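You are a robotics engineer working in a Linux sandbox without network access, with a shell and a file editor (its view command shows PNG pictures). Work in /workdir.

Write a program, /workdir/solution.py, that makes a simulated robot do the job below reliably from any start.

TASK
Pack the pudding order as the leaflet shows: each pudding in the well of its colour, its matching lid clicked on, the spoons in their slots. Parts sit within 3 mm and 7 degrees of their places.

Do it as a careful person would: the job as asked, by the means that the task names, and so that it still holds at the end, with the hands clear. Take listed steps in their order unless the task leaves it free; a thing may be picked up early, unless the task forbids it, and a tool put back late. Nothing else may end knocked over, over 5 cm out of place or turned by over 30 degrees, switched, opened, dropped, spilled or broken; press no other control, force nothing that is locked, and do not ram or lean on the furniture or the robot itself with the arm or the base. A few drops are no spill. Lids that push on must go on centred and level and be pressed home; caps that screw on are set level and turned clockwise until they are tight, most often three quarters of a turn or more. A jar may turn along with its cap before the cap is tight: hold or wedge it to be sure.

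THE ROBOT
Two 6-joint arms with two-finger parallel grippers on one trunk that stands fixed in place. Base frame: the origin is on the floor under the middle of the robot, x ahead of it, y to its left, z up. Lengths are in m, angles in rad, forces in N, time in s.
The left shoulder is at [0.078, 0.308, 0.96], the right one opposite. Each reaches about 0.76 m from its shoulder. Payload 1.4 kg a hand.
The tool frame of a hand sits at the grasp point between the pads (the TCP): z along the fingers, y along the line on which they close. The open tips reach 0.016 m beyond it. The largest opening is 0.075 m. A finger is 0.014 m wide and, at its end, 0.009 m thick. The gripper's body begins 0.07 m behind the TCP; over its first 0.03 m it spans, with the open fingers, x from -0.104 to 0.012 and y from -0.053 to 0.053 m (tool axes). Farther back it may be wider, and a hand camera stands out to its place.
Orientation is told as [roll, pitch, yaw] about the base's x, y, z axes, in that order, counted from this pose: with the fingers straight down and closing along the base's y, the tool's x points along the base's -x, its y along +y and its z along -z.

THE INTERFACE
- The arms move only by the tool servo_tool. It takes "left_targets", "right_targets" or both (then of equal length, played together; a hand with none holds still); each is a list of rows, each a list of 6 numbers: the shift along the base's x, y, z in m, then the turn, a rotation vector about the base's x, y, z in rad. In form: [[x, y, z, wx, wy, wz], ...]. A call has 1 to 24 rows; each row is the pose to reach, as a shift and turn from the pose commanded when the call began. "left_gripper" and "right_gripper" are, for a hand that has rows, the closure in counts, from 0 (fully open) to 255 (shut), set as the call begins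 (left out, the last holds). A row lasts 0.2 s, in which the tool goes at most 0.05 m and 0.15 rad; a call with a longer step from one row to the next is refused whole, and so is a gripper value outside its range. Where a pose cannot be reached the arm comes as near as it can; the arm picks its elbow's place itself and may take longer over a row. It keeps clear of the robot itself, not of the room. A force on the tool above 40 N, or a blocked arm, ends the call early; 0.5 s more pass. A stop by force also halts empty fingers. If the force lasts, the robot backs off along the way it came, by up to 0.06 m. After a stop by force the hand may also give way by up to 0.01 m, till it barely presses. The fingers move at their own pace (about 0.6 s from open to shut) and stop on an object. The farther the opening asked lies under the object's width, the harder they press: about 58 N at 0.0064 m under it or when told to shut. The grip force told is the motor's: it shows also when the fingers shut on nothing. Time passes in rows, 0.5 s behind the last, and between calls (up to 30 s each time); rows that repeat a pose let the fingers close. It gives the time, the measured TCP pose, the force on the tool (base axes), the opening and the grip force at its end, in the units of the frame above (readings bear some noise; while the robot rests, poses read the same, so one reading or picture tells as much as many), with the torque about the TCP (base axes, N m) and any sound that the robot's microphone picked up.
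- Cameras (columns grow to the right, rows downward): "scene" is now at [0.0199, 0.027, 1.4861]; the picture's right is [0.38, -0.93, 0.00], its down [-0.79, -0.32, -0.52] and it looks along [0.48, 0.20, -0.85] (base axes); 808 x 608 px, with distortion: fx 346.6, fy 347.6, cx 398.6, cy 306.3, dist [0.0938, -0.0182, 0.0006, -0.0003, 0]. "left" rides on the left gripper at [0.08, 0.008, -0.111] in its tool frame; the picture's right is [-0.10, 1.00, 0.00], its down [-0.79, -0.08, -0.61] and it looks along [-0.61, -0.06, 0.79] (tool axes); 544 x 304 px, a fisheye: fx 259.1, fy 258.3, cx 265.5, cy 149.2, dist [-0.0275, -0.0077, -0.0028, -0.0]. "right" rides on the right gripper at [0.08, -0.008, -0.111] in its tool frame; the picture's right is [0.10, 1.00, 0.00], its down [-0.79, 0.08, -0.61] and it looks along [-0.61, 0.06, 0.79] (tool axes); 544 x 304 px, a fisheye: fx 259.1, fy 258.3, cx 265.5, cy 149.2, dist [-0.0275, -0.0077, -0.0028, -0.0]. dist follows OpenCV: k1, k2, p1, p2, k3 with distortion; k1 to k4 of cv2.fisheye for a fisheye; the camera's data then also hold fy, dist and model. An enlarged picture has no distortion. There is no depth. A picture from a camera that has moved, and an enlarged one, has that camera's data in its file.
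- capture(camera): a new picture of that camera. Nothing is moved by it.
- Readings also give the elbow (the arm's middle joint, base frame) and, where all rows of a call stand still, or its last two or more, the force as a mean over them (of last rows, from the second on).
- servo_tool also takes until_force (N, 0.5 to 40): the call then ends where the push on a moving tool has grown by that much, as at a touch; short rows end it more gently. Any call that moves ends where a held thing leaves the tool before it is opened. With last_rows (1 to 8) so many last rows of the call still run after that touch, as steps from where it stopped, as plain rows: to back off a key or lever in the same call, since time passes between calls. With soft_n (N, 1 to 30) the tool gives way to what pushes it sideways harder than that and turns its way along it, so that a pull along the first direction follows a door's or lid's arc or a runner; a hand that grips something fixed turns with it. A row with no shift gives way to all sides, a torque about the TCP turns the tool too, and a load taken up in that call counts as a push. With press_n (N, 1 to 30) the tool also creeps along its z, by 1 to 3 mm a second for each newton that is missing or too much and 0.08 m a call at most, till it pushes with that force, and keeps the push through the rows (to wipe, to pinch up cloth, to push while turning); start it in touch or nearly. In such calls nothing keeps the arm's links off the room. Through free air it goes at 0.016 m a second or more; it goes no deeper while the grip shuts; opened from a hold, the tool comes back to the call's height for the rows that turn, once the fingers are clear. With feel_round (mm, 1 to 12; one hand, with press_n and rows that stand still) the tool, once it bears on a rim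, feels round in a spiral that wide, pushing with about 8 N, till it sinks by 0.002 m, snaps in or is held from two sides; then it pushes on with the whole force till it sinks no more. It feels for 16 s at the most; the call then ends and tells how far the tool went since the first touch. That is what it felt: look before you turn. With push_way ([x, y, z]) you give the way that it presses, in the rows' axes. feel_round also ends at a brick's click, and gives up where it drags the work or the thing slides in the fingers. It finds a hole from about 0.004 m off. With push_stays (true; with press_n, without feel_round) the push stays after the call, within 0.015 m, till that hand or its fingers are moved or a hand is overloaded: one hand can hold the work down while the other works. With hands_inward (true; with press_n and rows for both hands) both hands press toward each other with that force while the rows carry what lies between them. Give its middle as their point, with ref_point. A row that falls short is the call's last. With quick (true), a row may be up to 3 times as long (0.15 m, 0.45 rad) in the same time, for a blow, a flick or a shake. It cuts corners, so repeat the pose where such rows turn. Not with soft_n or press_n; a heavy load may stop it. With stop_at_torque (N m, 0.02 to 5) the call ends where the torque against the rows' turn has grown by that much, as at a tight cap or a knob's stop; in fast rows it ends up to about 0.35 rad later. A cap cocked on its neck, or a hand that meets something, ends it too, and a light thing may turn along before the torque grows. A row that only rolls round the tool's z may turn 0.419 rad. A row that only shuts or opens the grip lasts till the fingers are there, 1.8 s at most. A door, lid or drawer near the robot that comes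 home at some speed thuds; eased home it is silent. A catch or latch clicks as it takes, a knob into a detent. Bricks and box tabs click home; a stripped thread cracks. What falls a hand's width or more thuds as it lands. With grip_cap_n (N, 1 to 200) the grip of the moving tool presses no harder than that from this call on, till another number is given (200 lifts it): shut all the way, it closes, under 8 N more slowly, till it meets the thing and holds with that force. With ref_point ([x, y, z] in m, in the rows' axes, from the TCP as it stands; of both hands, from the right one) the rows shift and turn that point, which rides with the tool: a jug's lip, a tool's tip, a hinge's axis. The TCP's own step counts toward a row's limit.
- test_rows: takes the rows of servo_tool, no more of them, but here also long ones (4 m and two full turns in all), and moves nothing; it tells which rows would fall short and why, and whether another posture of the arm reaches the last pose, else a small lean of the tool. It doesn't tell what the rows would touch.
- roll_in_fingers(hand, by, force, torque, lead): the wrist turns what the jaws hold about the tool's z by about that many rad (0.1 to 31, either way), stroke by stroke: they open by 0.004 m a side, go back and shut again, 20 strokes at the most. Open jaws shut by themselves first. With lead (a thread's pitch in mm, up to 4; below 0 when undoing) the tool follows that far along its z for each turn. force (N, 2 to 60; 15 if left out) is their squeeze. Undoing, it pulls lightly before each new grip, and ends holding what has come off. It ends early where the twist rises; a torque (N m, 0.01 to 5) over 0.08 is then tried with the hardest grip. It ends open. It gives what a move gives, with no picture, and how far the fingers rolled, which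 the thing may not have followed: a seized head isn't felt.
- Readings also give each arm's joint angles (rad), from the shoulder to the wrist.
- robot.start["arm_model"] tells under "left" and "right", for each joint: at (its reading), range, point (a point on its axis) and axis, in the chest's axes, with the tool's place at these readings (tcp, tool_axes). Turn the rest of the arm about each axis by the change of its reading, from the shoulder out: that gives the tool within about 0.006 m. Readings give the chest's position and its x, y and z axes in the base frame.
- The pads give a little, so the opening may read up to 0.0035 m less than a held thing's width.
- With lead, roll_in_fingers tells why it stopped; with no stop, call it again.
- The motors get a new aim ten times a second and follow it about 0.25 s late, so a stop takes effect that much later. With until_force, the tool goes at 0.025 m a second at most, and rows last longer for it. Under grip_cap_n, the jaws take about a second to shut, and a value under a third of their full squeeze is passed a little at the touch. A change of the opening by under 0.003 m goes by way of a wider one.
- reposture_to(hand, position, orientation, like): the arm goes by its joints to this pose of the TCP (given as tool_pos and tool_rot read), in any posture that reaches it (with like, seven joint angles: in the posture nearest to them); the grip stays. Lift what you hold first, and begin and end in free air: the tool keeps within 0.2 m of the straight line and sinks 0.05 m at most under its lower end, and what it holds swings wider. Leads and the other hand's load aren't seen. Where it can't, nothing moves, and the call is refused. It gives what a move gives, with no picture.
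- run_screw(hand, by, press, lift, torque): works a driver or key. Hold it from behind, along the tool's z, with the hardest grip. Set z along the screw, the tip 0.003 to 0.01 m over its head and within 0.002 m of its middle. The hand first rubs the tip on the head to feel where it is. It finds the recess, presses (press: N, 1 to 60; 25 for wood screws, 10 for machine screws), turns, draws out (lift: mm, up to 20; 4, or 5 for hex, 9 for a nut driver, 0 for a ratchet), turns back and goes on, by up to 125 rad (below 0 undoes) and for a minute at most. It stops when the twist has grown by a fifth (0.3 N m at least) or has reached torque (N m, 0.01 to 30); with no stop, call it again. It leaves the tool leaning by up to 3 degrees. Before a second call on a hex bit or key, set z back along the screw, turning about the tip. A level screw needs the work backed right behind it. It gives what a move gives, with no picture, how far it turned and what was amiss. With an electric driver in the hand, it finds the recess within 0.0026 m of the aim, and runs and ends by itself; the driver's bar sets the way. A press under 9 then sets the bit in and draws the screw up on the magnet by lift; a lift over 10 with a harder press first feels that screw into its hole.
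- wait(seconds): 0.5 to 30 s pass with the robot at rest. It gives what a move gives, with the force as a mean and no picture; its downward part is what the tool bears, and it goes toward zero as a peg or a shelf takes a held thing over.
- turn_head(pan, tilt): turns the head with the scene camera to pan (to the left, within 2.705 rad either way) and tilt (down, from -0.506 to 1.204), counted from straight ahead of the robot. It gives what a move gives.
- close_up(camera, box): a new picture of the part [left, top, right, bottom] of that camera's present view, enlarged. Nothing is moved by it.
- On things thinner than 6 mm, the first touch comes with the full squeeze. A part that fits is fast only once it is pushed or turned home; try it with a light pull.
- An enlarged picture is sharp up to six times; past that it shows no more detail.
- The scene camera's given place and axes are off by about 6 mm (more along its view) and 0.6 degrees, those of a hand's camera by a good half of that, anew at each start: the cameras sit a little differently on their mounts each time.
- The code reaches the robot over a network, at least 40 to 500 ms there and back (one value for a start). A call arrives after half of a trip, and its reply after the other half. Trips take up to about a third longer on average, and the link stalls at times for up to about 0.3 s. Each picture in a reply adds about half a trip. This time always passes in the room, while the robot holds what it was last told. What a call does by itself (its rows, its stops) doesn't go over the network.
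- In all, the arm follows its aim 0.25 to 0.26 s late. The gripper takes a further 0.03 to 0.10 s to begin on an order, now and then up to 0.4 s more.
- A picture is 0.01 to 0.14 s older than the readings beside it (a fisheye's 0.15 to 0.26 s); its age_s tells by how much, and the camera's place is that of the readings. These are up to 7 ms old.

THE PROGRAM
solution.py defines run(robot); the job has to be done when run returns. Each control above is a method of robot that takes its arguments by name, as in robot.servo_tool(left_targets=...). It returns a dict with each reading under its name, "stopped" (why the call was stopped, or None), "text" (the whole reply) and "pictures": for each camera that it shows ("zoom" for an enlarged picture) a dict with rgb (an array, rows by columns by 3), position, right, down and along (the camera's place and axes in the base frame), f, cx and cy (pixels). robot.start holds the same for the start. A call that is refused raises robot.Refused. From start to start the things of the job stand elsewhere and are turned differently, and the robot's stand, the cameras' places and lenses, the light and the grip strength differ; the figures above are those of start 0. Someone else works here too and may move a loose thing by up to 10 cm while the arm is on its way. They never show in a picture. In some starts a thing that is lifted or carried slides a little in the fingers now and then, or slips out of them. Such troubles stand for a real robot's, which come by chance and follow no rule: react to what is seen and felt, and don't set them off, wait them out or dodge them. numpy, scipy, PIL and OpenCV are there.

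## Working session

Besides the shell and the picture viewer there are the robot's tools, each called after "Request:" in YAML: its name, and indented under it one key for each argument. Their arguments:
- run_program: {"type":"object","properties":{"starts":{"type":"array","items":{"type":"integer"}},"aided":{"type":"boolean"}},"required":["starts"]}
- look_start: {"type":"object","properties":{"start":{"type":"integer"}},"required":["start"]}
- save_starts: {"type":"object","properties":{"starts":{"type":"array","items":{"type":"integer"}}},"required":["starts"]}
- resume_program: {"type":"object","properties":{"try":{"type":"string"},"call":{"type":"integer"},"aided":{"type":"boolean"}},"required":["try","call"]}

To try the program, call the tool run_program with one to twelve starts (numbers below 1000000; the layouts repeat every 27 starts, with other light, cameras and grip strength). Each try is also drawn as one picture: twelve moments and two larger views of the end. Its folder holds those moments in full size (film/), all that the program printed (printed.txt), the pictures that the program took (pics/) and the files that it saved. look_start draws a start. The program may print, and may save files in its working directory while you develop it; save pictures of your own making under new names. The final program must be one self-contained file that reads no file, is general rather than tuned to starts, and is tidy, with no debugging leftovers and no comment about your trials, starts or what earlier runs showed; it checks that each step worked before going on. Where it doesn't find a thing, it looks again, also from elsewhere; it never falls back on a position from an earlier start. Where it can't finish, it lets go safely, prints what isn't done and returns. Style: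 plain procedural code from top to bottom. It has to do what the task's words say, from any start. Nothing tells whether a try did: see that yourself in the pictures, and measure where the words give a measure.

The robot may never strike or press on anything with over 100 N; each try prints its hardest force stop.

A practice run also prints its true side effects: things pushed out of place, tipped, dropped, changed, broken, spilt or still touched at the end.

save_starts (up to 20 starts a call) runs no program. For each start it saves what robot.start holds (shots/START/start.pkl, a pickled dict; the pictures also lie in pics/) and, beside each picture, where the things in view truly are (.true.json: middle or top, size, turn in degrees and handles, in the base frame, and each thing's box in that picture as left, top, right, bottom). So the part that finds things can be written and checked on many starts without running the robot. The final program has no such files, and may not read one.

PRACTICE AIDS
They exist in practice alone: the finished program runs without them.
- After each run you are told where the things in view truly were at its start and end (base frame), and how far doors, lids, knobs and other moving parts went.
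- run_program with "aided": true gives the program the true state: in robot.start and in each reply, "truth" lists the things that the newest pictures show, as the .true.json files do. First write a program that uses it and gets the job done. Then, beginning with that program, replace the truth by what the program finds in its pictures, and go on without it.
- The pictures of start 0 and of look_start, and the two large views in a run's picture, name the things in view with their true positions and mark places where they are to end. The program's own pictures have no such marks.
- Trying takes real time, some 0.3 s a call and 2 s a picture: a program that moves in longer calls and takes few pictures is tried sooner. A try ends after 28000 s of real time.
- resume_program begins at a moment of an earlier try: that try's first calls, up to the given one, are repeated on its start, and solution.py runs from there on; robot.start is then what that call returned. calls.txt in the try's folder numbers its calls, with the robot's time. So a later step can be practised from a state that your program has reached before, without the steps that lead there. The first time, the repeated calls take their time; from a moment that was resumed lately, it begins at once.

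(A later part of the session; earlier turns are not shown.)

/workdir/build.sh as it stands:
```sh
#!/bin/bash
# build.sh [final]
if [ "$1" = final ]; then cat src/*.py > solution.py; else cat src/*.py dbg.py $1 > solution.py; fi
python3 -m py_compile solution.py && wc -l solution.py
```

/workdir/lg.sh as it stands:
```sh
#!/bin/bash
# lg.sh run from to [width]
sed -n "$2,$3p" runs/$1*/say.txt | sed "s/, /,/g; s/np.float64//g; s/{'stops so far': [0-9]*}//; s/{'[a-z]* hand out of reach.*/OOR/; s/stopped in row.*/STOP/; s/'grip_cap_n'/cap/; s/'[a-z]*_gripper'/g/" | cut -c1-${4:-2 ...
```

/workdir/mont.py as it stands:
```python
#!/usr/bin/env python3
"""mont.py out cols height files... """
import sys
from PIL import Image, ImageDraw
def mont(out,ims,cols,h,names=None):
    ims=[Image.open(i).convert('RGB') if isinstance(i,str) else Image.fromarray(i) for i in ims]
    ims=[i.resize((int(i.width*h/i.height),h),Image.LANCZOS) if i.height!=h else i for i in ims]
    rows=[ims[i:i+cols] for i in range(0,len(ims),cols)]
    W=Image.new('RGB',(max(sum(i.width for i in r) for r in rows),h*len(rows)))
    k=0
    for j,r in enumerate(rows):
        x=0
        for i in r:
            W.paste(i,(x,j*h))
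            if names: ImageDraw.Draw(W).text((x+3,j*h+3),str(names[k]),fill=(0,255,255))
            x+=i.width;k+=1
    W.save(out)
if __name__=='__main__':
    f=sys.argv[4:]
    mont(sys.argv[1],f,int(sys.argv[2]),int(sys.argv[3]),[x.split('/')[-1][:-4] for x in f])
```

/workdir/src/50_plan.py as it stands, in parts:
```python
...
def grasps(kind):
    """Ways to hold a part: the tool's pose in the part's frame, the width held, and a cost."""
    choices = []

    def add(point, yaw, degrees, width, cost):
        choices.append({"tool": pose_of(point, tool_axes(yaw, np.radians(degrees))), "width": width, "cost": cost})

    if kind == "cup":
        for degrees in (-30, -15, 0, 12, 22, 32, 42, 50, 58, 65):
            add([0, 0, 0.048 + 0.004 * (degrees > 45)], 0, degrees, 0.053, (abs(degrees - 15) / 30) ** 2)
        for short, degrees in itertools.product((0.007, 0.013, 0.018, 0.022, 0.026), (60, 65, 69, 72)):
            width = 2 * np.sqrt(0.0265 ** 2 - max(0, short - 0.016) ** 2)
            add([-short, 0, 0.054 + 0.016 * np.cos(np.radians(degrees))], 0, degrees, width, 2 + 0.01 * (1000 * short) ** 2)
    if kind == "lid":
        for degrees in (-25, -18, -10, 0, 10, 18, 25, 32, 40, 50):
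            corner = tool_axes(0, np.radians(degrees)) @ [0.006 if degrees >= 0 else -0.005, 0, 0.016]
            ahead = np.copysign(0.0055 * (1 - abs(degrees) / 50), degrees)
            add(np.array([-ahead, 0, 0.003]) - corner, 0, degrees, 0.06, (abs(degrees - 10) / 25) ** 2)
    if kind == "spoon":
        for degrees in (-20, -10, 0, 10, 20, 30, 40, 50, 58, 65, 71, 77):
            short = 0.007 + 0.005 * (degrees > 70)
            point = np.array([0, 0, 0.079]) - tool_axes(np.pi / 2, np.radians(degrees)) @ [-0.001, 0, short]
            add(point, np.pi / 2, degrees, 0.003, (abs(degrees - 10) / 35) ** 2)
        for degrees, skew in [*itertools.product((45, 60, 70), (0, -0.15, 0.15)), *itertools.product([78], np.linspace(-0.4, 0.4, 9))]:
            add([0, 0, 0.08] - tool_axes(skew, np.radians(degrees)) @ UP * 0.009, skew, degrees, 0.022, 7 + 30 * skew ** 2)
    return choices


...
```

View /workdir/start0/pics/000_scene.png

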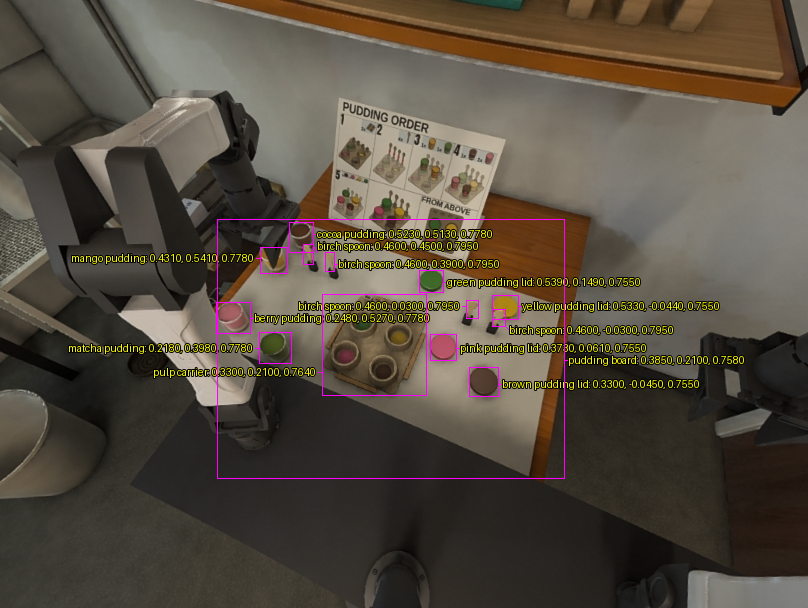

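```bash
cd /workdir && cp -r src old/src_015 && sed -i 's/(0.007, 0.013, 0.018, 0.022, 0.026)/(0.007, 0.013, 0.018, 0.022)/' src/50_plan.py && ./build.sh
```

```text
1600 solution.py
```

Request:
run_program:
  starts: [58,59,62,64,65,67]

```text
start 58: the program ran to its end; ended at 613 s after 270 calls; force stops 0; side effects: none; picture: runs/018_start58/film.png
truly, at the start (base frame, m): matcha pudding middle [0.36, 0.215, 0.778], turned 127.0 degrees; mango pudding middle [0.457, 0.362, 0.778], turned -147.0 degrees; berry pudding middle [0.269, 0.404, 0.778], turned 41.0 degrees; cocoa pudding middle [0.605, 0.206, 0.778], turned 55.0 degrees; birch spoon middle [0.51, 0.3, 0.795], turned -90.0 degrees; birch spoon middle [0.51, 0.24, 0.795], turned -90.0 degrees; birch spoon middle [0.51, -0.12, 0.795], turned -90.0 degrees; birch spoon middle [0.51, -0.18, 0.795], turned -90.0 degrees; green pudding lid middle [0.34, -0.119, 0.755], turned -173.0 degrees; yellow pudding lid middle [0.556, -0.12, 0.755], turned -175.0 degrees; pink pudding lid middle [0.557, -0.04, 0.755], turned -170.0 degrees; brown pudding lid middle [0.438, -0.139, 0.755], turned -7.0 degrees; pulp carrier middle [0.38, 0.06, 0.764], turned -90.0 degrees; pudding board middle [0.435, 0.06, 0.758], turned -90.0 degrees
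truly, at the end (base frame, m): matcha pudding middle [0.407, 0.104, 0.782], turned 143.0 degrees; mango pudding middle [0.407, 0.013, 0.782], turned -152.0 degrees; berry pudding middle [0.319, 0.105, 0.782], turned -40.0 degrees; cocoa pudding middle [0.319, 0.013, 0.782], turned 13.0 degrees; birch spoon middle [0.467, 0.078, 0.799], turned -90.0 degrees; birch spoon middle [0.469, 0.119, 0.799], turned -90.0 degrees; birch spoon middle [0.469, 0.039, 0.799], turned -91.0 degrees; birch spoon middle [0.469, -0.001, 0.799], turned -90.0 degrees; green pudding lid middle [0.407, 0.104, 0.812], turned -117.0 degrees; yellow pudding lid middle [0.407, 0.013, 0.812], turned -107.0 degrees; pink pudding lid middle [0.319, 0.105, 0.812], turned -138.0 degrees; brown pudding lid middle [0.319, 0.013, 0.812], turned 21.0 degrees
The order is packed.

start 59: the program ran to its end; ended at 559 s after 279 calls; force stops 0; side effects: none; picture: runs/018_start59/film.png
truly, at the start (base frame, m): matcha pudding middle [0.493, 0.269, 0.778], turned -96.0 degrees; mango pudding middle [0.609, 0.104, 0.778], turned 1.0 degrees; berry pudding middle [0.355, 0.29, 0.778], turned -90.0 degrees; cocoa pudding middle [0.355, 0.387, 0.778], turned 168.0 degrees; birch spoon middle [0.56, 0.25, 0.795], turned -90.0 degrees; birch spoon middle [0.56, 0.19, 0.795], turned -90.0 degrees; birch spoon middle [0.56, -0.17, 0.795], turned -90.0 degrees; birch spoon middle [0.56, -0.23, 0.795], turned -90.0 degrees; green pudding lid middle [0.523, -0.353, 0.755], turned -9.0 degrees; yellow pudding lid middle [0.639, -0.28, 0.755], turned -142.0 degrees; pink pudding lid middle [0.429, -0.176, 0.755], turned 79.0 degrees; brown pudding lid middle [0.355, -0.27, 0.755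], turned -90.0 degrees; pulp carrier middle [0.43, 0.01, 0.764], turned -90.0 degrees; pudding board middle [0.485, 0.01, 0.758], turned -90.0 degrees
truly, at the end (base frame, m): matcha pudding middle [0.457, 0.055, 0.782], turned -94.0 degrees; mango pudding middle [0.457, -0.037, 0.782], turned 11.0 degrees; berry pudding middle [0.368, 0.054, 0.782], turned -111.0 degrees; cocoa pudding middle [0.369, -0.037, 0.782], turned 120.0 degrees; birch spoon middle [0.519, 0.069, 0.799], turned -90.0 degrees; birch spoon middle [0.518, 0.029, 0.799], turned -90.0 degrees; birch spoon middle [0.518, -0.011, 0.799], turned -91.0 degrees; birch spoon middle [0.518, -0.051, 0.799], turned -91.0 degrees; green pudding lid middle [0.457, 0.055, 0.812], turned 25.0 degrees; yellow pudding lid middle [0.457, -0.037, 0.812], turned -111.0 degrees; pink pudding lid middle [0.368, 0.054, 0.812], turned 110.0 degrees; brown pudding lid middle [0.369, -0.037, 0.812], turned -54.0 degrees
The order is packed.

start 62: the program ran to its end; ended at 546 s after 263 calls; force stops 0; side effects: none; picture: runs/018_start62/film.png
truly, at the start (base frame, m): matcha pudding middle [0.537, 0.325, 0.778], turned -143.0 degrees; mango pudding middle [0.436, 0.63, 0.778], turned 14.0 degrees; berry pudding middle [0.239, 0.488, 0.778], turned -48.0 degrees; cocoa pudding middle [0.546, 0.566, 0.778], turned 71.0 degrees; birch spoon middle [0.46, 0.55, 0.795], turned -90.0 degrees; birch spoon middle [0.46, 0.49, 0.795], turned -90.0 degrees; birch spoon middle [0.46, 0.13, 0.795], turned -90.0 degrees; birch spoon middle [0.46, 0.07, 0.795], turned -90.0 degrees; green pudding lid middle [0.345, 0.08, 0.755], turned 59.0 degrees; yellow pudding lid middle [0.255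, 0.12, 0.755], turned -90.0 degrees; pink pudding lid middle [0.469, -0.016, 0.755], turned 45.0 degrees; brown pudding lid middle [0.255, 0.03, 0.755], turned -90.0 degrees; pulp carrier middle [0.33, 0.31, 0.764], turned -90.0 degrees; pudding board middle [0.385, 0.31, 0.758], turned -90.0 degrees; pudding order leaflet middle [0.732, 0.422, 0.873], turned -91.0 degrees; charging bay middle [0.6, 0.49, 1.318], turned -90.0 degrees
truly, at the end (base frame, m): matcha pudding middle [0.357, 0.356, 0.782], turned -104.0 degrees; mango pudding middle [0.357, 0.263, 0.782], turned -19.0 degrees; berry pudding middle [0.269, 0.355, 0.782], turned -51.0 degrees; cocoa pudding middle [0.269, 0.264, 0.782], turned -28.0 degrees; birch spoon middle [0.417, 0.33, 0.799], turned -90.0 degrees; birch spoon middle [0.417, 0.37, 0.799], turned -90.0 degrees; birch spoon middle [0.419, 0.289, 0.799], turned -90.0 degrees; birch spoon middle [0.419, 0.25, 0.799], turned -90.0 degrees; green pudding lid middle [0.357, 0.356, 0.812], turned 94.0 degrees; yellow pudding lid middle [0.357, 0.263, 0.812], turned -20.0 degrees; pink pudding lid middle [0.269, 0.355, 0.812], turned 128.0 degrees; brown pudding lid middle [0.269, 0.264, 0.812], turned -60.0 degrees; pulp carrier middle [0.332, 0.31, 0.764], turned -90.0 degrees; pudding board middle [0.385, 0.31, 0.758], turned -90.0 degrees
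The order is packed.

start 64: the program ran to its end; ended at 672 s after 268 calls; force stops 0; side effects: none; picture: runs/018_start64/film.png
truly, at the start (base frame, m): matcha pudding middle [0.254, 0.523, 0.778], turned -126.0 degrees; mango pudding middle [0.245, 0.61, 0.778], turned -168.0 degrees; berry pudding middle [0.39, 0.53, 0.778], turned 18.0 degrees; cocoa pudding middle [0.525, 0.514, 0.778], turned 91.0 degrees; birch spoon middle [0.46, 0.6, 0.795], turned -90.0 degrees; birch spoon middle [0.46, 0.54, 0.795], turned -90.0 degrees; birch spoon middle [0.46, 0.18, 0.795], turned -90.0 degrees; birch spoon middle [0.46, 0.12, 0.795], turned -90.0 degrees; green pudding lid middle [0.485, 0.342, 0.755], turned 98.0 degrees; yellow pudding lid middle [0.261, 0.216, 0.755], turned -102.0 degrees; pink pudding lid middle [0.379, 0.191, 0.755], turned 102.0 degrees; brown pudding lid middle [0.501, 0.034, 0.755], turned -9.0 degrees; pulp carrier middle [0.33, 0.36, 0.764], turned -90.0 degrees; pudding board middle [0.385, 0.36, 0.758], turned -90.0 degrees
truly, at the end (base frame, m): matcha pudding middle [0.357, 0.405, 0.782], turned 175.0 degrees; mango pudding middle [0.357, 0.315, 0.782], turned 136.0 degrees; berry pudding middle [0.269, 0.406, 0.782], turned 56.0 degrees; cocoa pudding middle [0.269, 0.314, 0.782], turned 115.0 degrees; birch spoon middle [0.419, 0.419, 0.799], turned -90.0 degrees; birch spoon middle [0.419, 0.379, 0.799], turned -90.0 degrees; birch spoon middle [0.416, 0.3, 0.799], turned 90.0 degrees; birch spoon middle [0.418, 0.339, 0.799], turned 90.0 degrees; green pudding lid middle [0.357, 0.405, 0.812], turned -129.0 degrees; yellow pudding lid middle [0.357, 0.315, 0.812], turned -32.0 degrees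; pink pudding lid middle [0.269, 0.406, 0.812], turned 148.0 degrees; brown pudding lid middle [0.269, 0.314, 0.812], turned 72.0 degrees; pulp carrier middle [0.331, 0.36, 0.764], turned -90.0 degrees; pudding board middle [0.385, 0.36, 0.758], turned -90.0 degrees
The order is packed.

start 65: the program ran to its end; ended at 573 s after 266 calls; force stops 0; side effects: none; picture: runs/018_start65/film.png
truly, at the start (base frame, m): matcha pudding middle [0.362, 0.219, 0.778], turned 35.0 degrees; mango pudding middle [0.473, 0.394, 0.778], turned -144.0 degrees; berry pudding middle [0.246, 0.399, 0.778], turned -84.0 degrees; cocoa pudding middle [0.588, 0.052, 0.778], turned -125.0 degrees; birch spoon middle [0.51, 0.3, 0.795], turned -90.0 degrees; birch spoon middle [0.51, 0.24, 0.795], turned -90.0 degrees; birch spoon middle [0.51, -0.12, 0.795], turned -90.0 degrees; birch spoon middle [0.51, -0.18, 0.795], turned -90.0 degrees; green pudding lid middle [0.515, -0.256, 0.755], turned 135.0 degrees; yellow pudding lid middle [0.573, -0.09, 0.755], turned -11.0 degrees; pink pudding lid middle [0.605, -0.198, 0.755], turned -83.0 degrees; brown pudding lid middle [0.392, -0.096, 0.755], turned 90.0 degrees; pulp carrier middle [0.38, 0.06, 0.764], turned -90.0 degrees; pudding board middle [0.435, 0.06, 0.758], turned -90.0 degrees
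truly, at the end (base frame, m): matcha pudding middle [0.407, 0.106, 0.782], turned 51.0 degrees; mango pudding middle [0.407, 0.015, 0.782], turned -166.0 degrees; berry pudding middle [0.319, 0.107, 0.782], turned -176.0 degrees; cocoa pudding middle [0.319, 0.014, 0.782], turned -118.0 degrees; birch spoon middle [0.468, 0.12, 0.799], turned 90.0 degrees; birch spoon middle [0.469, 0.081, 0.799], turned -90.0 degrees; birch spoon middle [0.468, 0.04, 0.799], turned -90.0 degrees; birch spoon middle [0.468, 0.0, 0.799], turned -90.0 degrees; green pudding lid middle [0.407, 0.106, 0.812], turned 149.0 degrees; yellow pudding lid middle [0.407, 0.015, 0.812], turned -6.0 degrees; pink pudding lid middle [0.319, 0.107, 0.812], turned -42.0 degrees; brown pudding lid middle [0.319, 0.014, 0.812], turned 92.0 degrees
The order is packed.

start 67: the program ran to its end; ended at 649 s after 295 calls; force stops 0; side effects: none; picture: runs/018_start67/film.png
truly, at the start (base frame, m): matcha pudding middle [0.299, 0.212, 0.778], turned -26.0 degrees; mango pudding middle [0.608, 0.268, 0.778], turned 143.0 degrees; berry pudding middle [0.243, 0.402, 0.778], turned 27.0 degrees; cocoa pudding middle [0.435, 0.346, 0.778], turned -160.0 degrees; birch spoon middle [0.51, 0.3, 0.795], turned -90.0 degrees; birch spoon middle [0.51, 0.24, 0.795], turned -90.0 degrees; birch spoon middle [0.51, -0.12, 0.795], turned -90.0 degrees; birch spoon middle [0.51, -0.18, 0.795], turned -90.0 degrees; green pudding lid middle [0.4, -0.193, 0.755], turned -170.0 degrees; yellow pudding lid middle [0.578, -0.201, 0.755], turned -108.0 degrees; pink pudding lid middle [0.57, -0.089, 0.755], turned 173.0 degrees; brown pudding lid middle [0.297, -0.117, 0.755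], turned 81.0 degrees; pulp carrier middle [0.38, 0.06, 0.764], turned -90.0 degrees; pudding board middle [0.435, 0.06, 0.758], turned -90.0 degrees
truly, at the end (base frame, m): matcha pudding middle [0.407, 0.107, 0.782], turned -87.0 degrees; mango pudding middle [0.407, 0.015, 0.782], turned 138.0 degrees; berry pudding middle [0.318, 0.108, 0.782], turned -68.0 degrees; cocoa pudding middle [0.318, 0.015, 0.782], turned 161.0 degrees; birch spoon middle [0.468, 0.121, 0.799], turned -90.0 degrees; birch spoon middle [0.469, 0.081, 0.799], turned -91.0 degrees; birch spoon middle [0.468, 0.041, 0.799], turned -90.0 degrees; birch spoon middle [0.469, 0.001, 0.799], turned -90.0 degrees; green pudding lid middle [0.407, 0.107, 0.812], turned -167.0 degrees; yellow pudding lid middle [0.407, 0.015, 0.812], turned -92.0 degrees; pink pudding lid middle [0.318, 0.108, 0.812], turned -152.0 degrees; brown pudding lid middle [0.318, 0.015, 0.812], turned 93.0 degrees
cup matcha - the left arm does not get there
The order is packed.
```

```bash
cd /workdir && for s in 58 59 62 64 65 67; do echo == $s; grep -n "RAISE\|FORGET\|HANDSEARCH\|END\|FAIL" runs/018_start$s/say.txt | cut -c1-200; grep "SEAT" runs/018_start$s/say.txt | cut -c10-100 | tr '\n' ';' | sed 's/ SEAT//g; s/, /,/g' | cut -c1-900; echo; done
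```

```text
== 58
313:[270 612] END real 1158 cpu 205
SEAT spoon:0 slot:0 [0.6,-0.0,0.7] 0.3 True; spoon:2 slot:3 [0.4,0.6,0.3] 0.1 True; spoon:3 slot:1 [-2.0,-0.7,0.2] 3.1 True;  spoon:1 slot:2 [-0.3,0.6,0.7] 1.3 True;  cup:matcha well:matcha [0.3,-0.7,0.2] 0.2 True;  cup:mango well:mango [0.6,0.1,0.3] 0.2 True;  cup:cocoa well:cocoa [0.6,0.3,0.6] 0.4 True;  cup:berry well:berry [0.4,-0.4,0.6] 0.1 True;  lid:matcha cup:matcha [0.5,-0.1,-0.9] 0.3 True;  lid:mango cup:mango [0.5,0.2,-0.7] 0.5 True;  lid:cocoa cup:cocoa [0.3,1.0,-1.1] 0.6 True;  lid:berry cup:berry [0.5,0.7,-0.8] 0.4 True;

== 59
320:[279 559] END real 1110 cpu 207
SEAT spoon:0 slot:2 [-0.4,-0.2,0.2] 0.1 True; spoon:1 slot:3 [-0.2,0.2,0.7] 0.3 True;  spoon:3 slot:1 [-1.1,-0.4,0.5] 1.4 True;  spoon:2 slot:0 [0.7,-0.1,0.8] 0.3 True;  cup:matcha well:matcha [0.7,-0.4,0.3] 0.1 True;  cup:mango well:mango [0.0,-0.8,0.3] 0.3 True;  cup:cocoa well:cocoa [0.5,-0.0,0.9] 0.4 True;  cup:berry well:berry [0.5,0.7,0.4] 0.4 True;  lid:matcha cup:matcha [0.7,0.5,-0.6] 0.1 True;  lid:mango cup:mango [0.6,0.5,-0.4] 0.5 True;  lid:cocoa cup:cocoa [0.8,0.8,-1.6] 0.5 True;  lid:berry cup:berry [1.0,0.6,-1.2] 0.3 True;

== 62
308:[263 546] END real 1045 cpu 179
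SEAT spoon:0 slot:1 [-1.7,0.6,-0.2] 2.8 True; spoon:1 slot:0 [-1.9,0.3,0.1] 2.8 True; spoon:2 slot:2 [0.6,-0.6,0.4] 0.2 True;  spoon:3 slot:3 [0.5,-0.1,0.6] 0.3 True;  cup:matcha well:matcha [0.7,0.3,0.3] 0.1 True;  cup:mango well:mango [0.2,-0.6,0.2] 0.0 True;  cup:cocoa well:cocoa [0.7,0.3,0.8] 0.4 True;  cup:berry well:berry [0.2,-0.6,0.8] 0.2 True;  lid:matcha cup:matcha [0.9,-0.1,-1.2] 0.2 True;  lid:mango cup:mango [0.9,-0.0,-1.0] 0.4 True;  lid:cocoa cup:cocoa [0.7,-0.4,-1.2] 0.2 True;  lid:berry cup:berry [2.6,1.4,-1.7] 0.2 True;

== 64
95:[84 228] FORGET cup:mango
99:[84 228] HANDSEARCH [('cup', 'mango')]
317:[268 670] END real 1218 cpu 185
SEAT spoon:1 slot:3 [-1.9,0.1,0.5] 3.0 True; spoon:2 slot:2 [-0.4,-0.5,0.7] 0.3 True; spoon:0 slot:1 [0.5,-0.6,0.6] 0.2 True;  spoon:3 slot:0 [-1.2,-0.5,0.5] 1.8 True;  cup:matcha well:matcha [0.6,-0.4,0.3] 0.1 True;  cup:mango well:mango [0.3,0.8,0.2] 0.3 True;  cup:cocoa well:cocoa [0.4,0.3,0.4] 0.3 True;  cup:berry well:berry [-0.2,-0.4,0.8] 0.1 True;  lid:matcha cup:matcha [-0.3,0.7,-1.6] 0.4 True;  lid:mango cup:mango [0.8,0.0,-1.1] 0.2 True;  lid:cocoa cup:cocoa [0.7,0.8,-1.2] 0.3 True;  lid:berry cup:berry [1.0,0.2,-0.7] 0.1 True;

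== 65
309:[266 572] END real 1108 cpu 197
SEAT spoon:0 slot:0 [-0.3,0.1,0.8] 0.2 True; spoon:3 slot:1 [0.4,0.4,1.0] 0.3 True; spoon:1 slot:2 [1.2,-0.6,0.7] 1.6 True;  spoon:2 slot:3 [-0.5,-0.7,0.9] 0.3 True;  cup:matcha well:matcha [0.6,-0.1,0.4] 0.1 True;  cup:mango well:mango [0.8,0.3,0.4] 0.2 True;  cup:cocoa well:cocoa [0.6,0.2,0.8] 0.5 True;  cup:berry well:berry [-0.5,0.7,0.3] 0.5 True;  lid:matcha cup:matcha [0.7,0.2,-0.6] 0.2 True;  lid:mango cup:mango [0.9,0.3,-0.4] 0.2 True;  lid:cocoa cup:cocoa [0.7,-1.0,-1.0] 0.1 True;  lid:berry cup:berry [0.3,0.7,-0.5] 0.2 True;

== 67
145:[132 307] RAISE the left arm does not get there
340:[295 648] END real 1200 cpu 203
SEAT spoon:0 slot:0 [-0.2,0.3,0.6] 0.3 True; spoon:1 slot:1 [-0.4,0.6,0.3] 0.8 True; spoon:2 slot:2 [-0.4,-0.1,0.2] 0.2 True;  spoon:3 slot:3 [0.5,0.4,0.6] 0.0 True;  cup:matcha well:matcha [0.5,-0.6,0.3] 0.1 True;  cup:mango well:mango [0.3,0.6,0.2] 0.2 True;  cup:cocoa well:cocoa [0.4,-0.2,0.9] 0.3 True;  cup:berry well:berry [-0.5,0.7,0.4] 0.2 True;  lid:matcha cup:matcha [1.0,0.1,-0.8] 0.2 True;  lid:mango cup:mango [0.6,0.3,-0.5] 0.4 True;  lid:cocoa cup:cocoa [1.1,-0.4,-1.2] 0.2 True;  lid:berry cup:berry [0.5,0.7,-1.0] 0.4 True;
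```

View /workdir/runs/018_start67/film.png

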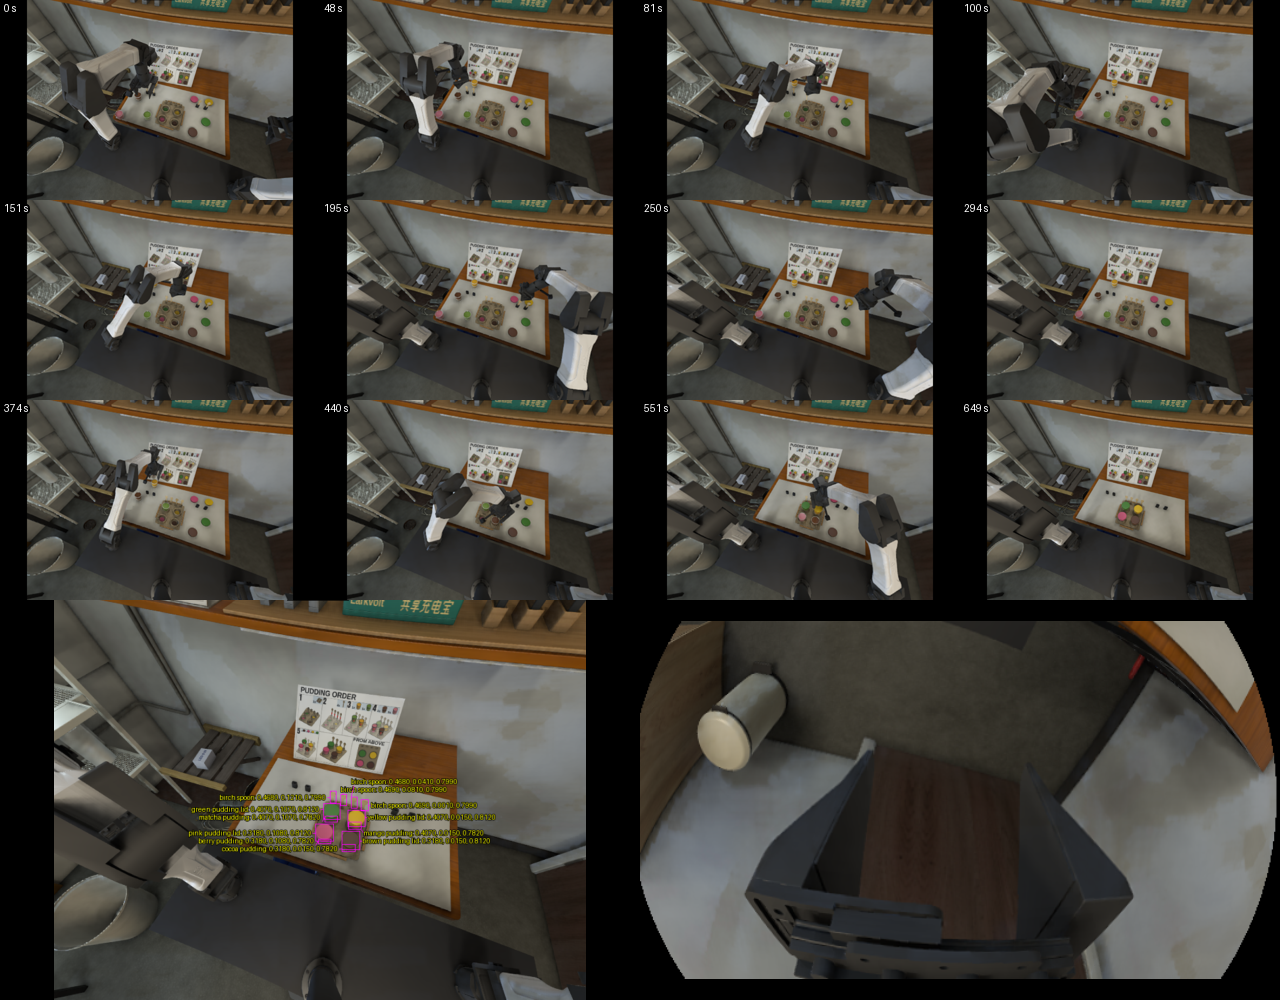

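```bash
cd /workdir && ./lg.sh 018_start67 132 165 260; ./lg.sh 018_start64 90 110 330
```

```text
[120 279]   servo r 4 cmd [-0.3,-0.3,-20.4] [0.0,0.0,0.0] miss [1.0,0.2,9.0] [0.2,-0.1,-0.2] F [1.0,0.8,6.5] w 2.0 19.7   
[121 281]   servo r 3 cmd [0.0,0.0,12.7] [0.0,0.0,0.0] miss [-0.9,0.7,-11.2] [0.0,-0.1,0.2] F [-0.1,0.3,-0.1] w 2.0 20.0   
[122 282]   servo r 1 cmd [0.0,0.0,0.0] [0.0,0.0,0.0] miss [-1.7,-0.9,-0.5] [-0.3,0.3,0.1] F [-1.1,-0.2,-0.1] w 15.2 0.1 {cap: 200,g: 204}  
[123 284]   servo r 5 cmd [-1.0,-0.7,50.1] [0.0,0.0,-0.0] miss [0.8,-1.3,-5.1] [-0.5,0.6,-0.2] F [-1.5,0.4,-0.8] w 15.2 0.1   
[125 284] LOOK fit74 r spoon:3 ok hand [-0.0,-0.2,-0.5] [-0.1,-0.1,-0.1] bias [5.6,-23.0,-12.6] [-4.7,3.2,-1.0]  target [0.5,0.4,0.6] [0.0,-0.0,-0.2] fix [0.92,0.95] r/sp3=0.99 s/liber=0.90 s/sp1=0.89 s/sp2=0.95 s/sp3=0.97
[125 284]  SEAT spoon:3 slot:3 [0.5,0.4,0.6] 0.0 True
[126 291]   servo r 21 cmd [-248.3,-347.9,73.3] [-2.3,11.6,-114.8] miss [7.2,1.0,5.0] [-0.3,-1.2,0.6] F [1.8,1.2,-1.0] w 15.2 0.1   
[127 293]   servo r 9 cmd [-116.8,-154.4,28.9] [3.1,3.3,-49.9] miss [-6.6,-1.8,-0.1] [0.1,0.3,-0.3] F [-0.4,-2.5,0.8] w 15.2 0.1   
[129 293] SURVEY fit75 fits 1 carrier 0.94 [0.0,-0.1] s/cumat=0.96 s/cuman=0.91 s/cucoc=0.92 s/cuber=0.94 s/limat=0.91 s/liman=0.92 s/licoc=0.97 s/liber=0.91 s/sp0=0.98 s/sp1=0.97 s/sp2=0.99 s/sp3=0.99 unconfirmed [] new {}
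[129 293] PICK cup:matcha l 22 0.053 spin -21.2 cost 0.0 None [303.7,204.9,748.1] real 582
[130 305]   servo l 20 cmd [194.4,-279.8,-152.6] [8.3,-18.2,-95.1] miss [-115.1,165.6,100.1] [-2.2,13.4,56.0] F [0.6,2.0,-0.1] w 75.2 0.1 {g: 0}  OOR
[131 306]   servo l 13 cmd [115.0,-165.6,-100.1] [1.1,-10.6,-56.6] miss [-115.0,165.6,100.1] [-1.2,10.5,56.6] F [0.9,0.8,-0.6] w 75.2 0.1 {g: 0}  OOR
[132 307]   servo l 13 cmd [115.0,-165.6,-100.1] [1.2,-10.5,-56.5] miss [-115.0,165.6,100.1] [-1.2,10.5,56.5] F [-0.6,0.3,0.1] w 75.2 0.1 {g: 0}  OOR
[132 307] RAISE the left arm does not get there
[133 308]   servo l 1 cmd [0.0,0.0,0.0] [0.0,0.0,0.0] miss [-0.4,-0.1,-0.3] [0.2,0.2,-0.1] F [0.6,0.4,0.0] w 64.9 0.1 {cap: 200,g: 34}  
[134 310]   servo l 5 cmd [-0.1,-0.0,50.0] [0.0,0.0,-0.0] miss [0.2,-0.7,-2.5] [-0.0,-0.0,0.1] F [-0.3,-0.3,-1.4] w 64.9 0.1   
[135 312]   servo l 8 cmd [-80.2,115.3,1.3] [-6.7,4.3,39.4] miss [1.0,-1.0,1.0] [0.1,0.2,-0.5] F [-0.3,-0.5,-1.8] w 64.9 0.1   
[137 312] SURVEY fit76 fits 1 carrier 0.94 [-0.1,0.0] s/cumat=0.95 s/cuman=0.92 s/cucoc=0.91 s/cuber=0.93 s/limat=0.91 s/liman=0.92 s/licoc=0.96 s/liber=0.89 s/sp0=0.98 s/sp1=0.98 s/sp2=0.99 s/sp3=0.98 unconfirmed [] new {}
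[137 312] PICK cup:matcha r 22 0.053 spin 64.2 cost 0.2 None [303.6,204.9,748.1] real 615
[138 326]   servo r 21 cmd [181.2,688.3,-129.8] [-1.6,-21.2,132.8] miss [1.9,0.1,3.1] [-0.1,-0.3,-0.6] F [-2.8,-6.2,-1.6] w 75.0 0.0 {g: 0}  
[139 328]   servo r 5 cmd [6.4,24.0,-16.6] [0.4,-0.6,4.8] miss [1.0,1.3,2.2] [-0.1,0.1,0.1] F [-2.1,-3.7,-0.3] w 75.0 0.0   
[140 328] LOOK fit77 r cup:matcha ok hand [2.3,-2.3,-8.6] [-1.3,-1.6,-0.1] bias [15.4,-28.1,-22.3] [-6.5,1.1,-1.2]  target [0.4,3.0,0.0] [0.0,0.0,-0.0] fix [0.58] r/cumat=0.85 r/cucoc=1.00
[141 330]   servo r 2 cmd [-5.0,2.5,3.1] [1.3,1.9,0.9] miss [0.4,-1.4,-7.9] [-0.5,0.3,0.2] F [-2.7,-6.5,-1.0] w 75.0 0.1   
[142 330] LOOK fit78 r cup:matcha ok hand [-0.5,-0.0,-0.4] [-0.1,-0.1,0.0] bias [14.9,-28.2,-22.7] [-6.6,1.0,-1.1]  target [0.1,0.1,-0.0] [0.0,0.0,-0.0] fix [0.0] r/cumat=0.85 r/cucoc=1.00
[143 333]   servo r 7 cmd [5.8,8.5,-35.1] [0.5,-0.1,-0.3] miss [-2.3,-1.1,4.7] [0.2,-0.2,0.2] F [-0.3,-0.2,0.6] w 75.0 0.0   
[144 334]   servo r 2 cmd [1.9,1.1,-5.2] [-0.1,0.1,-0.1] miss [-0.5,-1.0,-1.3] [-0.0,-0.0,0.0] F [-2.3,-1.0,0.3] w 75.0 0.0   
[144 334]  homed [1.1,1.5,-0.1] in 1
[145 336]   servo r 1 cmd [0.0,0.0,0.0] [0.0,0.0,0.0] miss [0.8,2.4,1.1] [0.2,-0.1,0.1] F [1.1,2.7,0.1] w 52.8 57.8 {cap: 200,g: 255}  
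[146 337]   servo r 3 cmd [-0.3,-0.7,22.2] [0.0,0.0,0.0] miss [-0.9,-5.4,-14.6] [-1.3,0.8,-0.0] F [-3.9,-6.5,-1.4] w 52.8 57.9   
[146 337] PUT cup:matcha r 22 0.053 spin 3.7 cost 0.1 well:matcha
[147 342]   servo r 18 cmd [110.8,-105.6,35.5] [2.2,2.4,-60.4] miss [-1.1,4.1,9.0] [0.2,-0.7,0.6] F [0.9,0.3,-0.7] w 52.8 57.9   
[148 342] LOOK fit79 r well:matcha ok hand [-2.5,2.4,-0.2] [0.1,-1.6,0.3] bias [8.2,-24.7,-17.1] [-5.3,1.9,-0.7]  target [0.0,0.0,0.0] [0.0,0.0,0.0] inhand [2.8,-0.3,0.1] [0.1,0.2,-0.1] fix [0.94] r/sp2=0.93 r/sp3=1.00 r/cumat=0.89
[149 345]   servo r 4 cmd [6.3,-5.2,-22.6] [0.2,2.2,-0.9] miss [0.6,-1.4,1.2] [0.0,-0.5,-0.3] F [-0.7,0.6,-1.0] w 52.8 57.9   
[150 346]   servo r 2 cmd [-0.5,1.1,-3.3] [-0.0,0.3,0.2] miss [0.9,0.6,-2.1] [-0.2,0.1,-0.3] F [-1.6,-2.8,-1.4] w 52.8 58.2   
[78 218]   servo l 1 cmd [0.0,0.0,0.0] [0.0,0.0,0.0] miss [-0.4,-0.6,-1.2] [0.0,0.2,-0.2] F [-2.9,0.2,0.6] w 15.0 0.0 {cap: 200,g: 204}  
[79 220]   servo l 5 cmd [0.2,0.0,50.0] [0.0,0.0,-0.0] miss [-1.8,0.6,-4.8] [-0.2,0.6,0.2] F [0.7,0.2,-1.1] w 15.0 0.0   
[81 220] LOOK fit82 l spoon:0 ok hand [0.6,-0.7,-0.2] [0.1,-0.0,-0.1] bias [3.4,10.3,0.5] [-0.5,-1.4,1.1]  target [0.5,-0.5,0.6] [0.1,-0.0,-0.5] fix [0.97,0.93] l/sp0=0.96 l/sp2=0.97 s/cuber=0.93 s/limat=0.81 s/sp0=0.97 s/sp1=0.93 s/sp2=0.95
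[81 220]  SEAT spoon:0 slot:1 [0.5,-0.6,0.6] 0.2 True
[82 228]   servo l 14 cmd [-304.9,100.6,113.2] [-6.6,-0.4,-15.5] miss [1.2,-1.4,2.2] [0.3,-0.4,-0.1] F [2.1,0.3,0.5] w 15.0 0.1   
[84 228] FORGET cup:mango
[84 228]   seek cup:mango scene 10 [(0.72,84),(0.51,88),(0.48,90),(0.48,85)] False
[84 228]   seek cup:mango scene 10 [(0.72,94),(0.51,98),(0.48,100),(0.48,95)] False
[84 228] SURVEY fit83 fits 21 carrier 0.95 [-0.2,-0.3] s/cumat=0.96 s/cuman=0.50 s/cucoc=0.89 s/cuber=0.92 s/limat=0.92 s/liman=0.98 s/licoc=0.95 s/liber=0.93 s/sp0=0.97 s/sp1=0.89 s/sp2=0.91 s/sp3=0.99 unconfirmed ['cup:mango'] new {}
[84 228] HANDSEARCH [('cup','mango')]
[85 243]   servo l 19 cmd [158.2,-348.2,-73.8] [-7.6,24.4,-111.5] miss [-0.1,1.9,2.6] [-0.4,-0.4,0.8] F [-0.6,1.0,-0.9] w 74.4 0.1 {g: 0}  
[86 243] LOOK fit104 l None ok hand [1.7,0.0,2.3] [-0.3,-0.0,-0.2] bias [3.3,8.4,1.4] [-0.8,0.0,1.2]  fix [1.0] l/liman=0.95 l/liber=0.95
[87 243]   seek cup:mango left 4 [(0.0,108),(0.0,107),(0.0,106),(0.0,105)] False
[88 247]   servo l 4 cmd [103.3,16.9,-5.2] [-5.4,-9.7,12.6] miss [-1.8,-1.7,0.1] [0.3,0.5,-0.9] F [3.4,-1.7,1.4] w 74.4 0.0 {g: 0}  
[89 247] LOOK fit109 l None ok hand [-0.0,-0.6,-1.2] [0.1,-0.2,0.2] bias [3.5,8.3,0.4] [-0.8,-0.2,1.2]  fix [0.97] l/liman=0.89 l/licoc=1.00 l/liber=0.99
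[90 247]   seek cup:mango left 4 [(0.34,111),(0.0,113),(0.0,112),(0.0,110)] False
[91 251]   servo l 4 cmd [97.4,11.9,0.7] [-4.7,-10.9,7.2] miss [-0.4,1.6,0.5] [0.1,-0.1,-0.1] F [-7.2,1.0,-1.7] w 74.4 0.1 {g: 0}  
[92 251] LOOK fit114 l None ok hand [-1.6,0.0,-0.9] [0.1,-0.1,-0.0] bias [2.0,9.0,0.1] [-0.9,-0.3,1.1]  fix [0.93] l/licoc=0.91 l/liber=1.00
[93 251]   seek cup:mango left 4 [(0.0,118),(0.0,117),(0.0,116),(0.0,115)] False
[94 258]   servo l 15 cmd [-226.4,407.6,-0.3] [-4.3,11.7,74.2] miss [-0.1,-0.2,-1.8] [0.0,0.1,-0.1] F [-1.0,-1.2,0.1] w 74.4 0.0 {g: 0}  
[95 258] LOOK fit119 l None ok hand [1.6,-1.0,-2.4] [-0.1,-0.6,-0.0] bias [3.3,10.4,-2.7] [-0.2,-1.3,1.2]  fix [0.96] l/cumat=0.92 l/cuber=0.98
```

```bash
cd /workdir && sed -n '142,144p' runs/018_start67/say.txt; grep -h "out of reach" runs/01[3-8]*/say.txt | sed 's/.*out of reach/OOR/' | cut -c1-260 | sed 's/[0-9.]\+/N/g' | sort | uniq -c | sort -rn | head; cat dev.py; sed -n 1,60p runs/018_start67/calls.txt | cut -c1-150 | head -5
```

```text
[130 305]   servo l 20 cmd [194.4, -279.8, -152.6] [8.3, -18.2, -95.1] miss [-115.1, 165.6, 100.1] [-2.2, 13.4, 56.0] F [0.6, 2.0, -0.1] w 75.2 0.1 {'left_gripper': 0}  {'left hand out of reach, approached as far as the arm can': "row 8 (row 8: the arm would meet the robot's body; short by 0.021 m and 0.087 rad)"}
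[131 306]   servo l 13 cmd [115.0, -165.6, -100.1] [1.1, -10.6, -56.6] miss [-115.0, 165.6, 100.1] [-1.2, 10.5, 56.6] F [0.9, 0.8, -0.6] w 75.2 0.1 {'left_gripper': 0}  {'left hand out of reach, approached as far as the arm can': "row 1 (row 1: the arm would meet the robot's body; short by 0.013 m and 0.07 rad)"}
[132 307]   servo l 13 cmd [115.0, -165.6, -100.1] [1.2, -10.5, -56.5] miss [-115.0, 165.6, 100.1] [-1.2, 10.5, 56.5] F [-0.6, 0.3, 0.1] w 75.2 0.1 {'left_gripper': 0}  {'left hand out of reach, approached as far as the arm can': "row 1 (row 1: the arm would meet the robot's body; short by 0.012 m and 0.07 rad)"}
     25 OOR, approached as far as the arm can': 'row N (row N: the arm is stretched; short by N m and N rad)'}
      6 OOR
      3 OOR, approached as far as the arm can': 'row N (row N: joint N at its end (N is at the shoulder); short by N m and N rad)'}
      3 OOR, approached as far as the arm can': "row N (row N: the arm would meet the robot's body; short by N m and N rad)"}
      1 OOR, approached as far as the arm can': 'row N (row N: the arm is stretched; short by N m and N rad)', 'stops so far': N}
"""offline helpers"""
import glob, pickle, json, sys, time
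import numpy as np, cv2
from mont import mont
exec(compile(''.join(open(f).read() for f in sorted(glob.glob('src/*.py'))),'all','exec'))
def as_view(p,cam):
    return {"camera":("camera",cam),"given":camera_pose(p),"f":p["f"],"centre":np.array([p["cx"],p["cy"]]),"image":cv2.GaussianBlur(p["rgb"].astype(np.float32)+8,(0,0),0.8),"rgb":p["rgb"]}
def undist(p,cam,f,size,aim=(0,0)):
    c=np.array(size)/2-f*np.array(aim); x,y=np.meshgrid((np.arange(size[0])-c[0])/f,(np.arange(size[1])-c[1])/f); r=np.hypot(x,y)+1e-9
    b=np.arctan(r) if p['model']=='fisheye' else r; b=b*(1+p['dist'][0]*b*b+p['dist'][1]*b**4)
    im=cv2.remap(p['rgb'],(p['cx']+p['f']*x/r*b).astype('f4'),(p['cy']+p['fy']*y/r*b).astype('f4'),cv2.INTER_CUBIC)
    return as_view({**p,'rgb':im,'f':f,'cx':c[0],'cy':c[1]},cam)
def overlay(poses,view,names,k=2):
    im=cv2.resize(view['rgb'] if 'rgb' in view else np.clip(view['image']-8,0,255).astype('u1'),None,fx=k,fy=k,interpolation=cv2.INTER_CUBIC)
    for n in names:
        for m in nearby_edges(poses,view,n,0.001):
            good=((np.abs(m['offsets'])<1.2)&(m['merits']>0)).any(1)
            for u,g in zip(m['pixels'],good): cv2.circle(im,tuple(np.round((u+.5)*k-.5).astype(int).tolist()),2 if k>=2 else 1,(0,255,255) if g else (255,0,0),-1)
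    return im
def read_pose(r,a): return pose_of(r[a+'_tool_pos'],Rotation.from_euler('xyz',r[a+'_tool_rot']).as_matrix()@POINTING_DOWN)
import os
def rundir(k):
    k=str(k)
    if k.startswith('runs'): return k
    q=k.split('.'); return sorted(glob.glob(f'runs/{int(q[0]):03d}_'+(f'start{q[1]}' if len(q)>1 else '*')))[0]
_c={}
def fits(k):
    if k not in _c: _c[k]=pickle.load(open(rundir(k)+'/fits.pkl','rb'))
    return _c[k]
def load(k,i):
    r=dict(fits(k)[i]); Z=sorted(glob.glob(rundir(k)+'/pics/*_zoom.png'),key=lambda f:int(os.path.basename(f).split('_')[0])); V=[]
    for v in r['views']:
        rgb=cv2.imread(Z[v['id']-1])[...,::-1].copy(); V.append({**v,'rgb':rgb,'image':cv2.GaussianBlur(rgb.astype(np.float32)+8,(0,0),0.8)})
    r['views']=V
    def nrm(p):
        u,_,vt=np.linalg.svd(p[:3,:3]); return pose_of(p[:3,3],u@vt if np.abs(p[:3,:3]@p[:3,:3].T-np.eye(3)).max()<0.3 else spin(heading(p))[:3,:3])
    r['poses']={k:nrm(p) for k,p in r['poses'].items()}; r['out']={k:nrm(p) for k,p in r['out'].items()}
    r['movers']=[{**m,'frame':nrm(m['frame'])} for m in r['movers']]
    return r
import copy
def refit(r):
    by={v['id']:v for v in r['views']}
    return fit(r['poses'],r['views'],r['names'],copy.deepcopy(r['movers']),[(by[i],g,s) for i,g,s in r['sweeps']])
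def crop(im,P,v,c,rad,k=2):
    u=project(P,v,np.array([c]))[0]*k; s=int(k*v['f']*rad/seen_from(P[v['camera']],np.array(c))[2])
    return cv2.getRectSubPix(im,(2*s,2*s),(float(u[0]),float(u[1])))
1 3.5 s servo_tool
2 6.8 s servo_tool
3 7.0 s close_up
4 10.6 s close_up
5 12.2 s close_up
```

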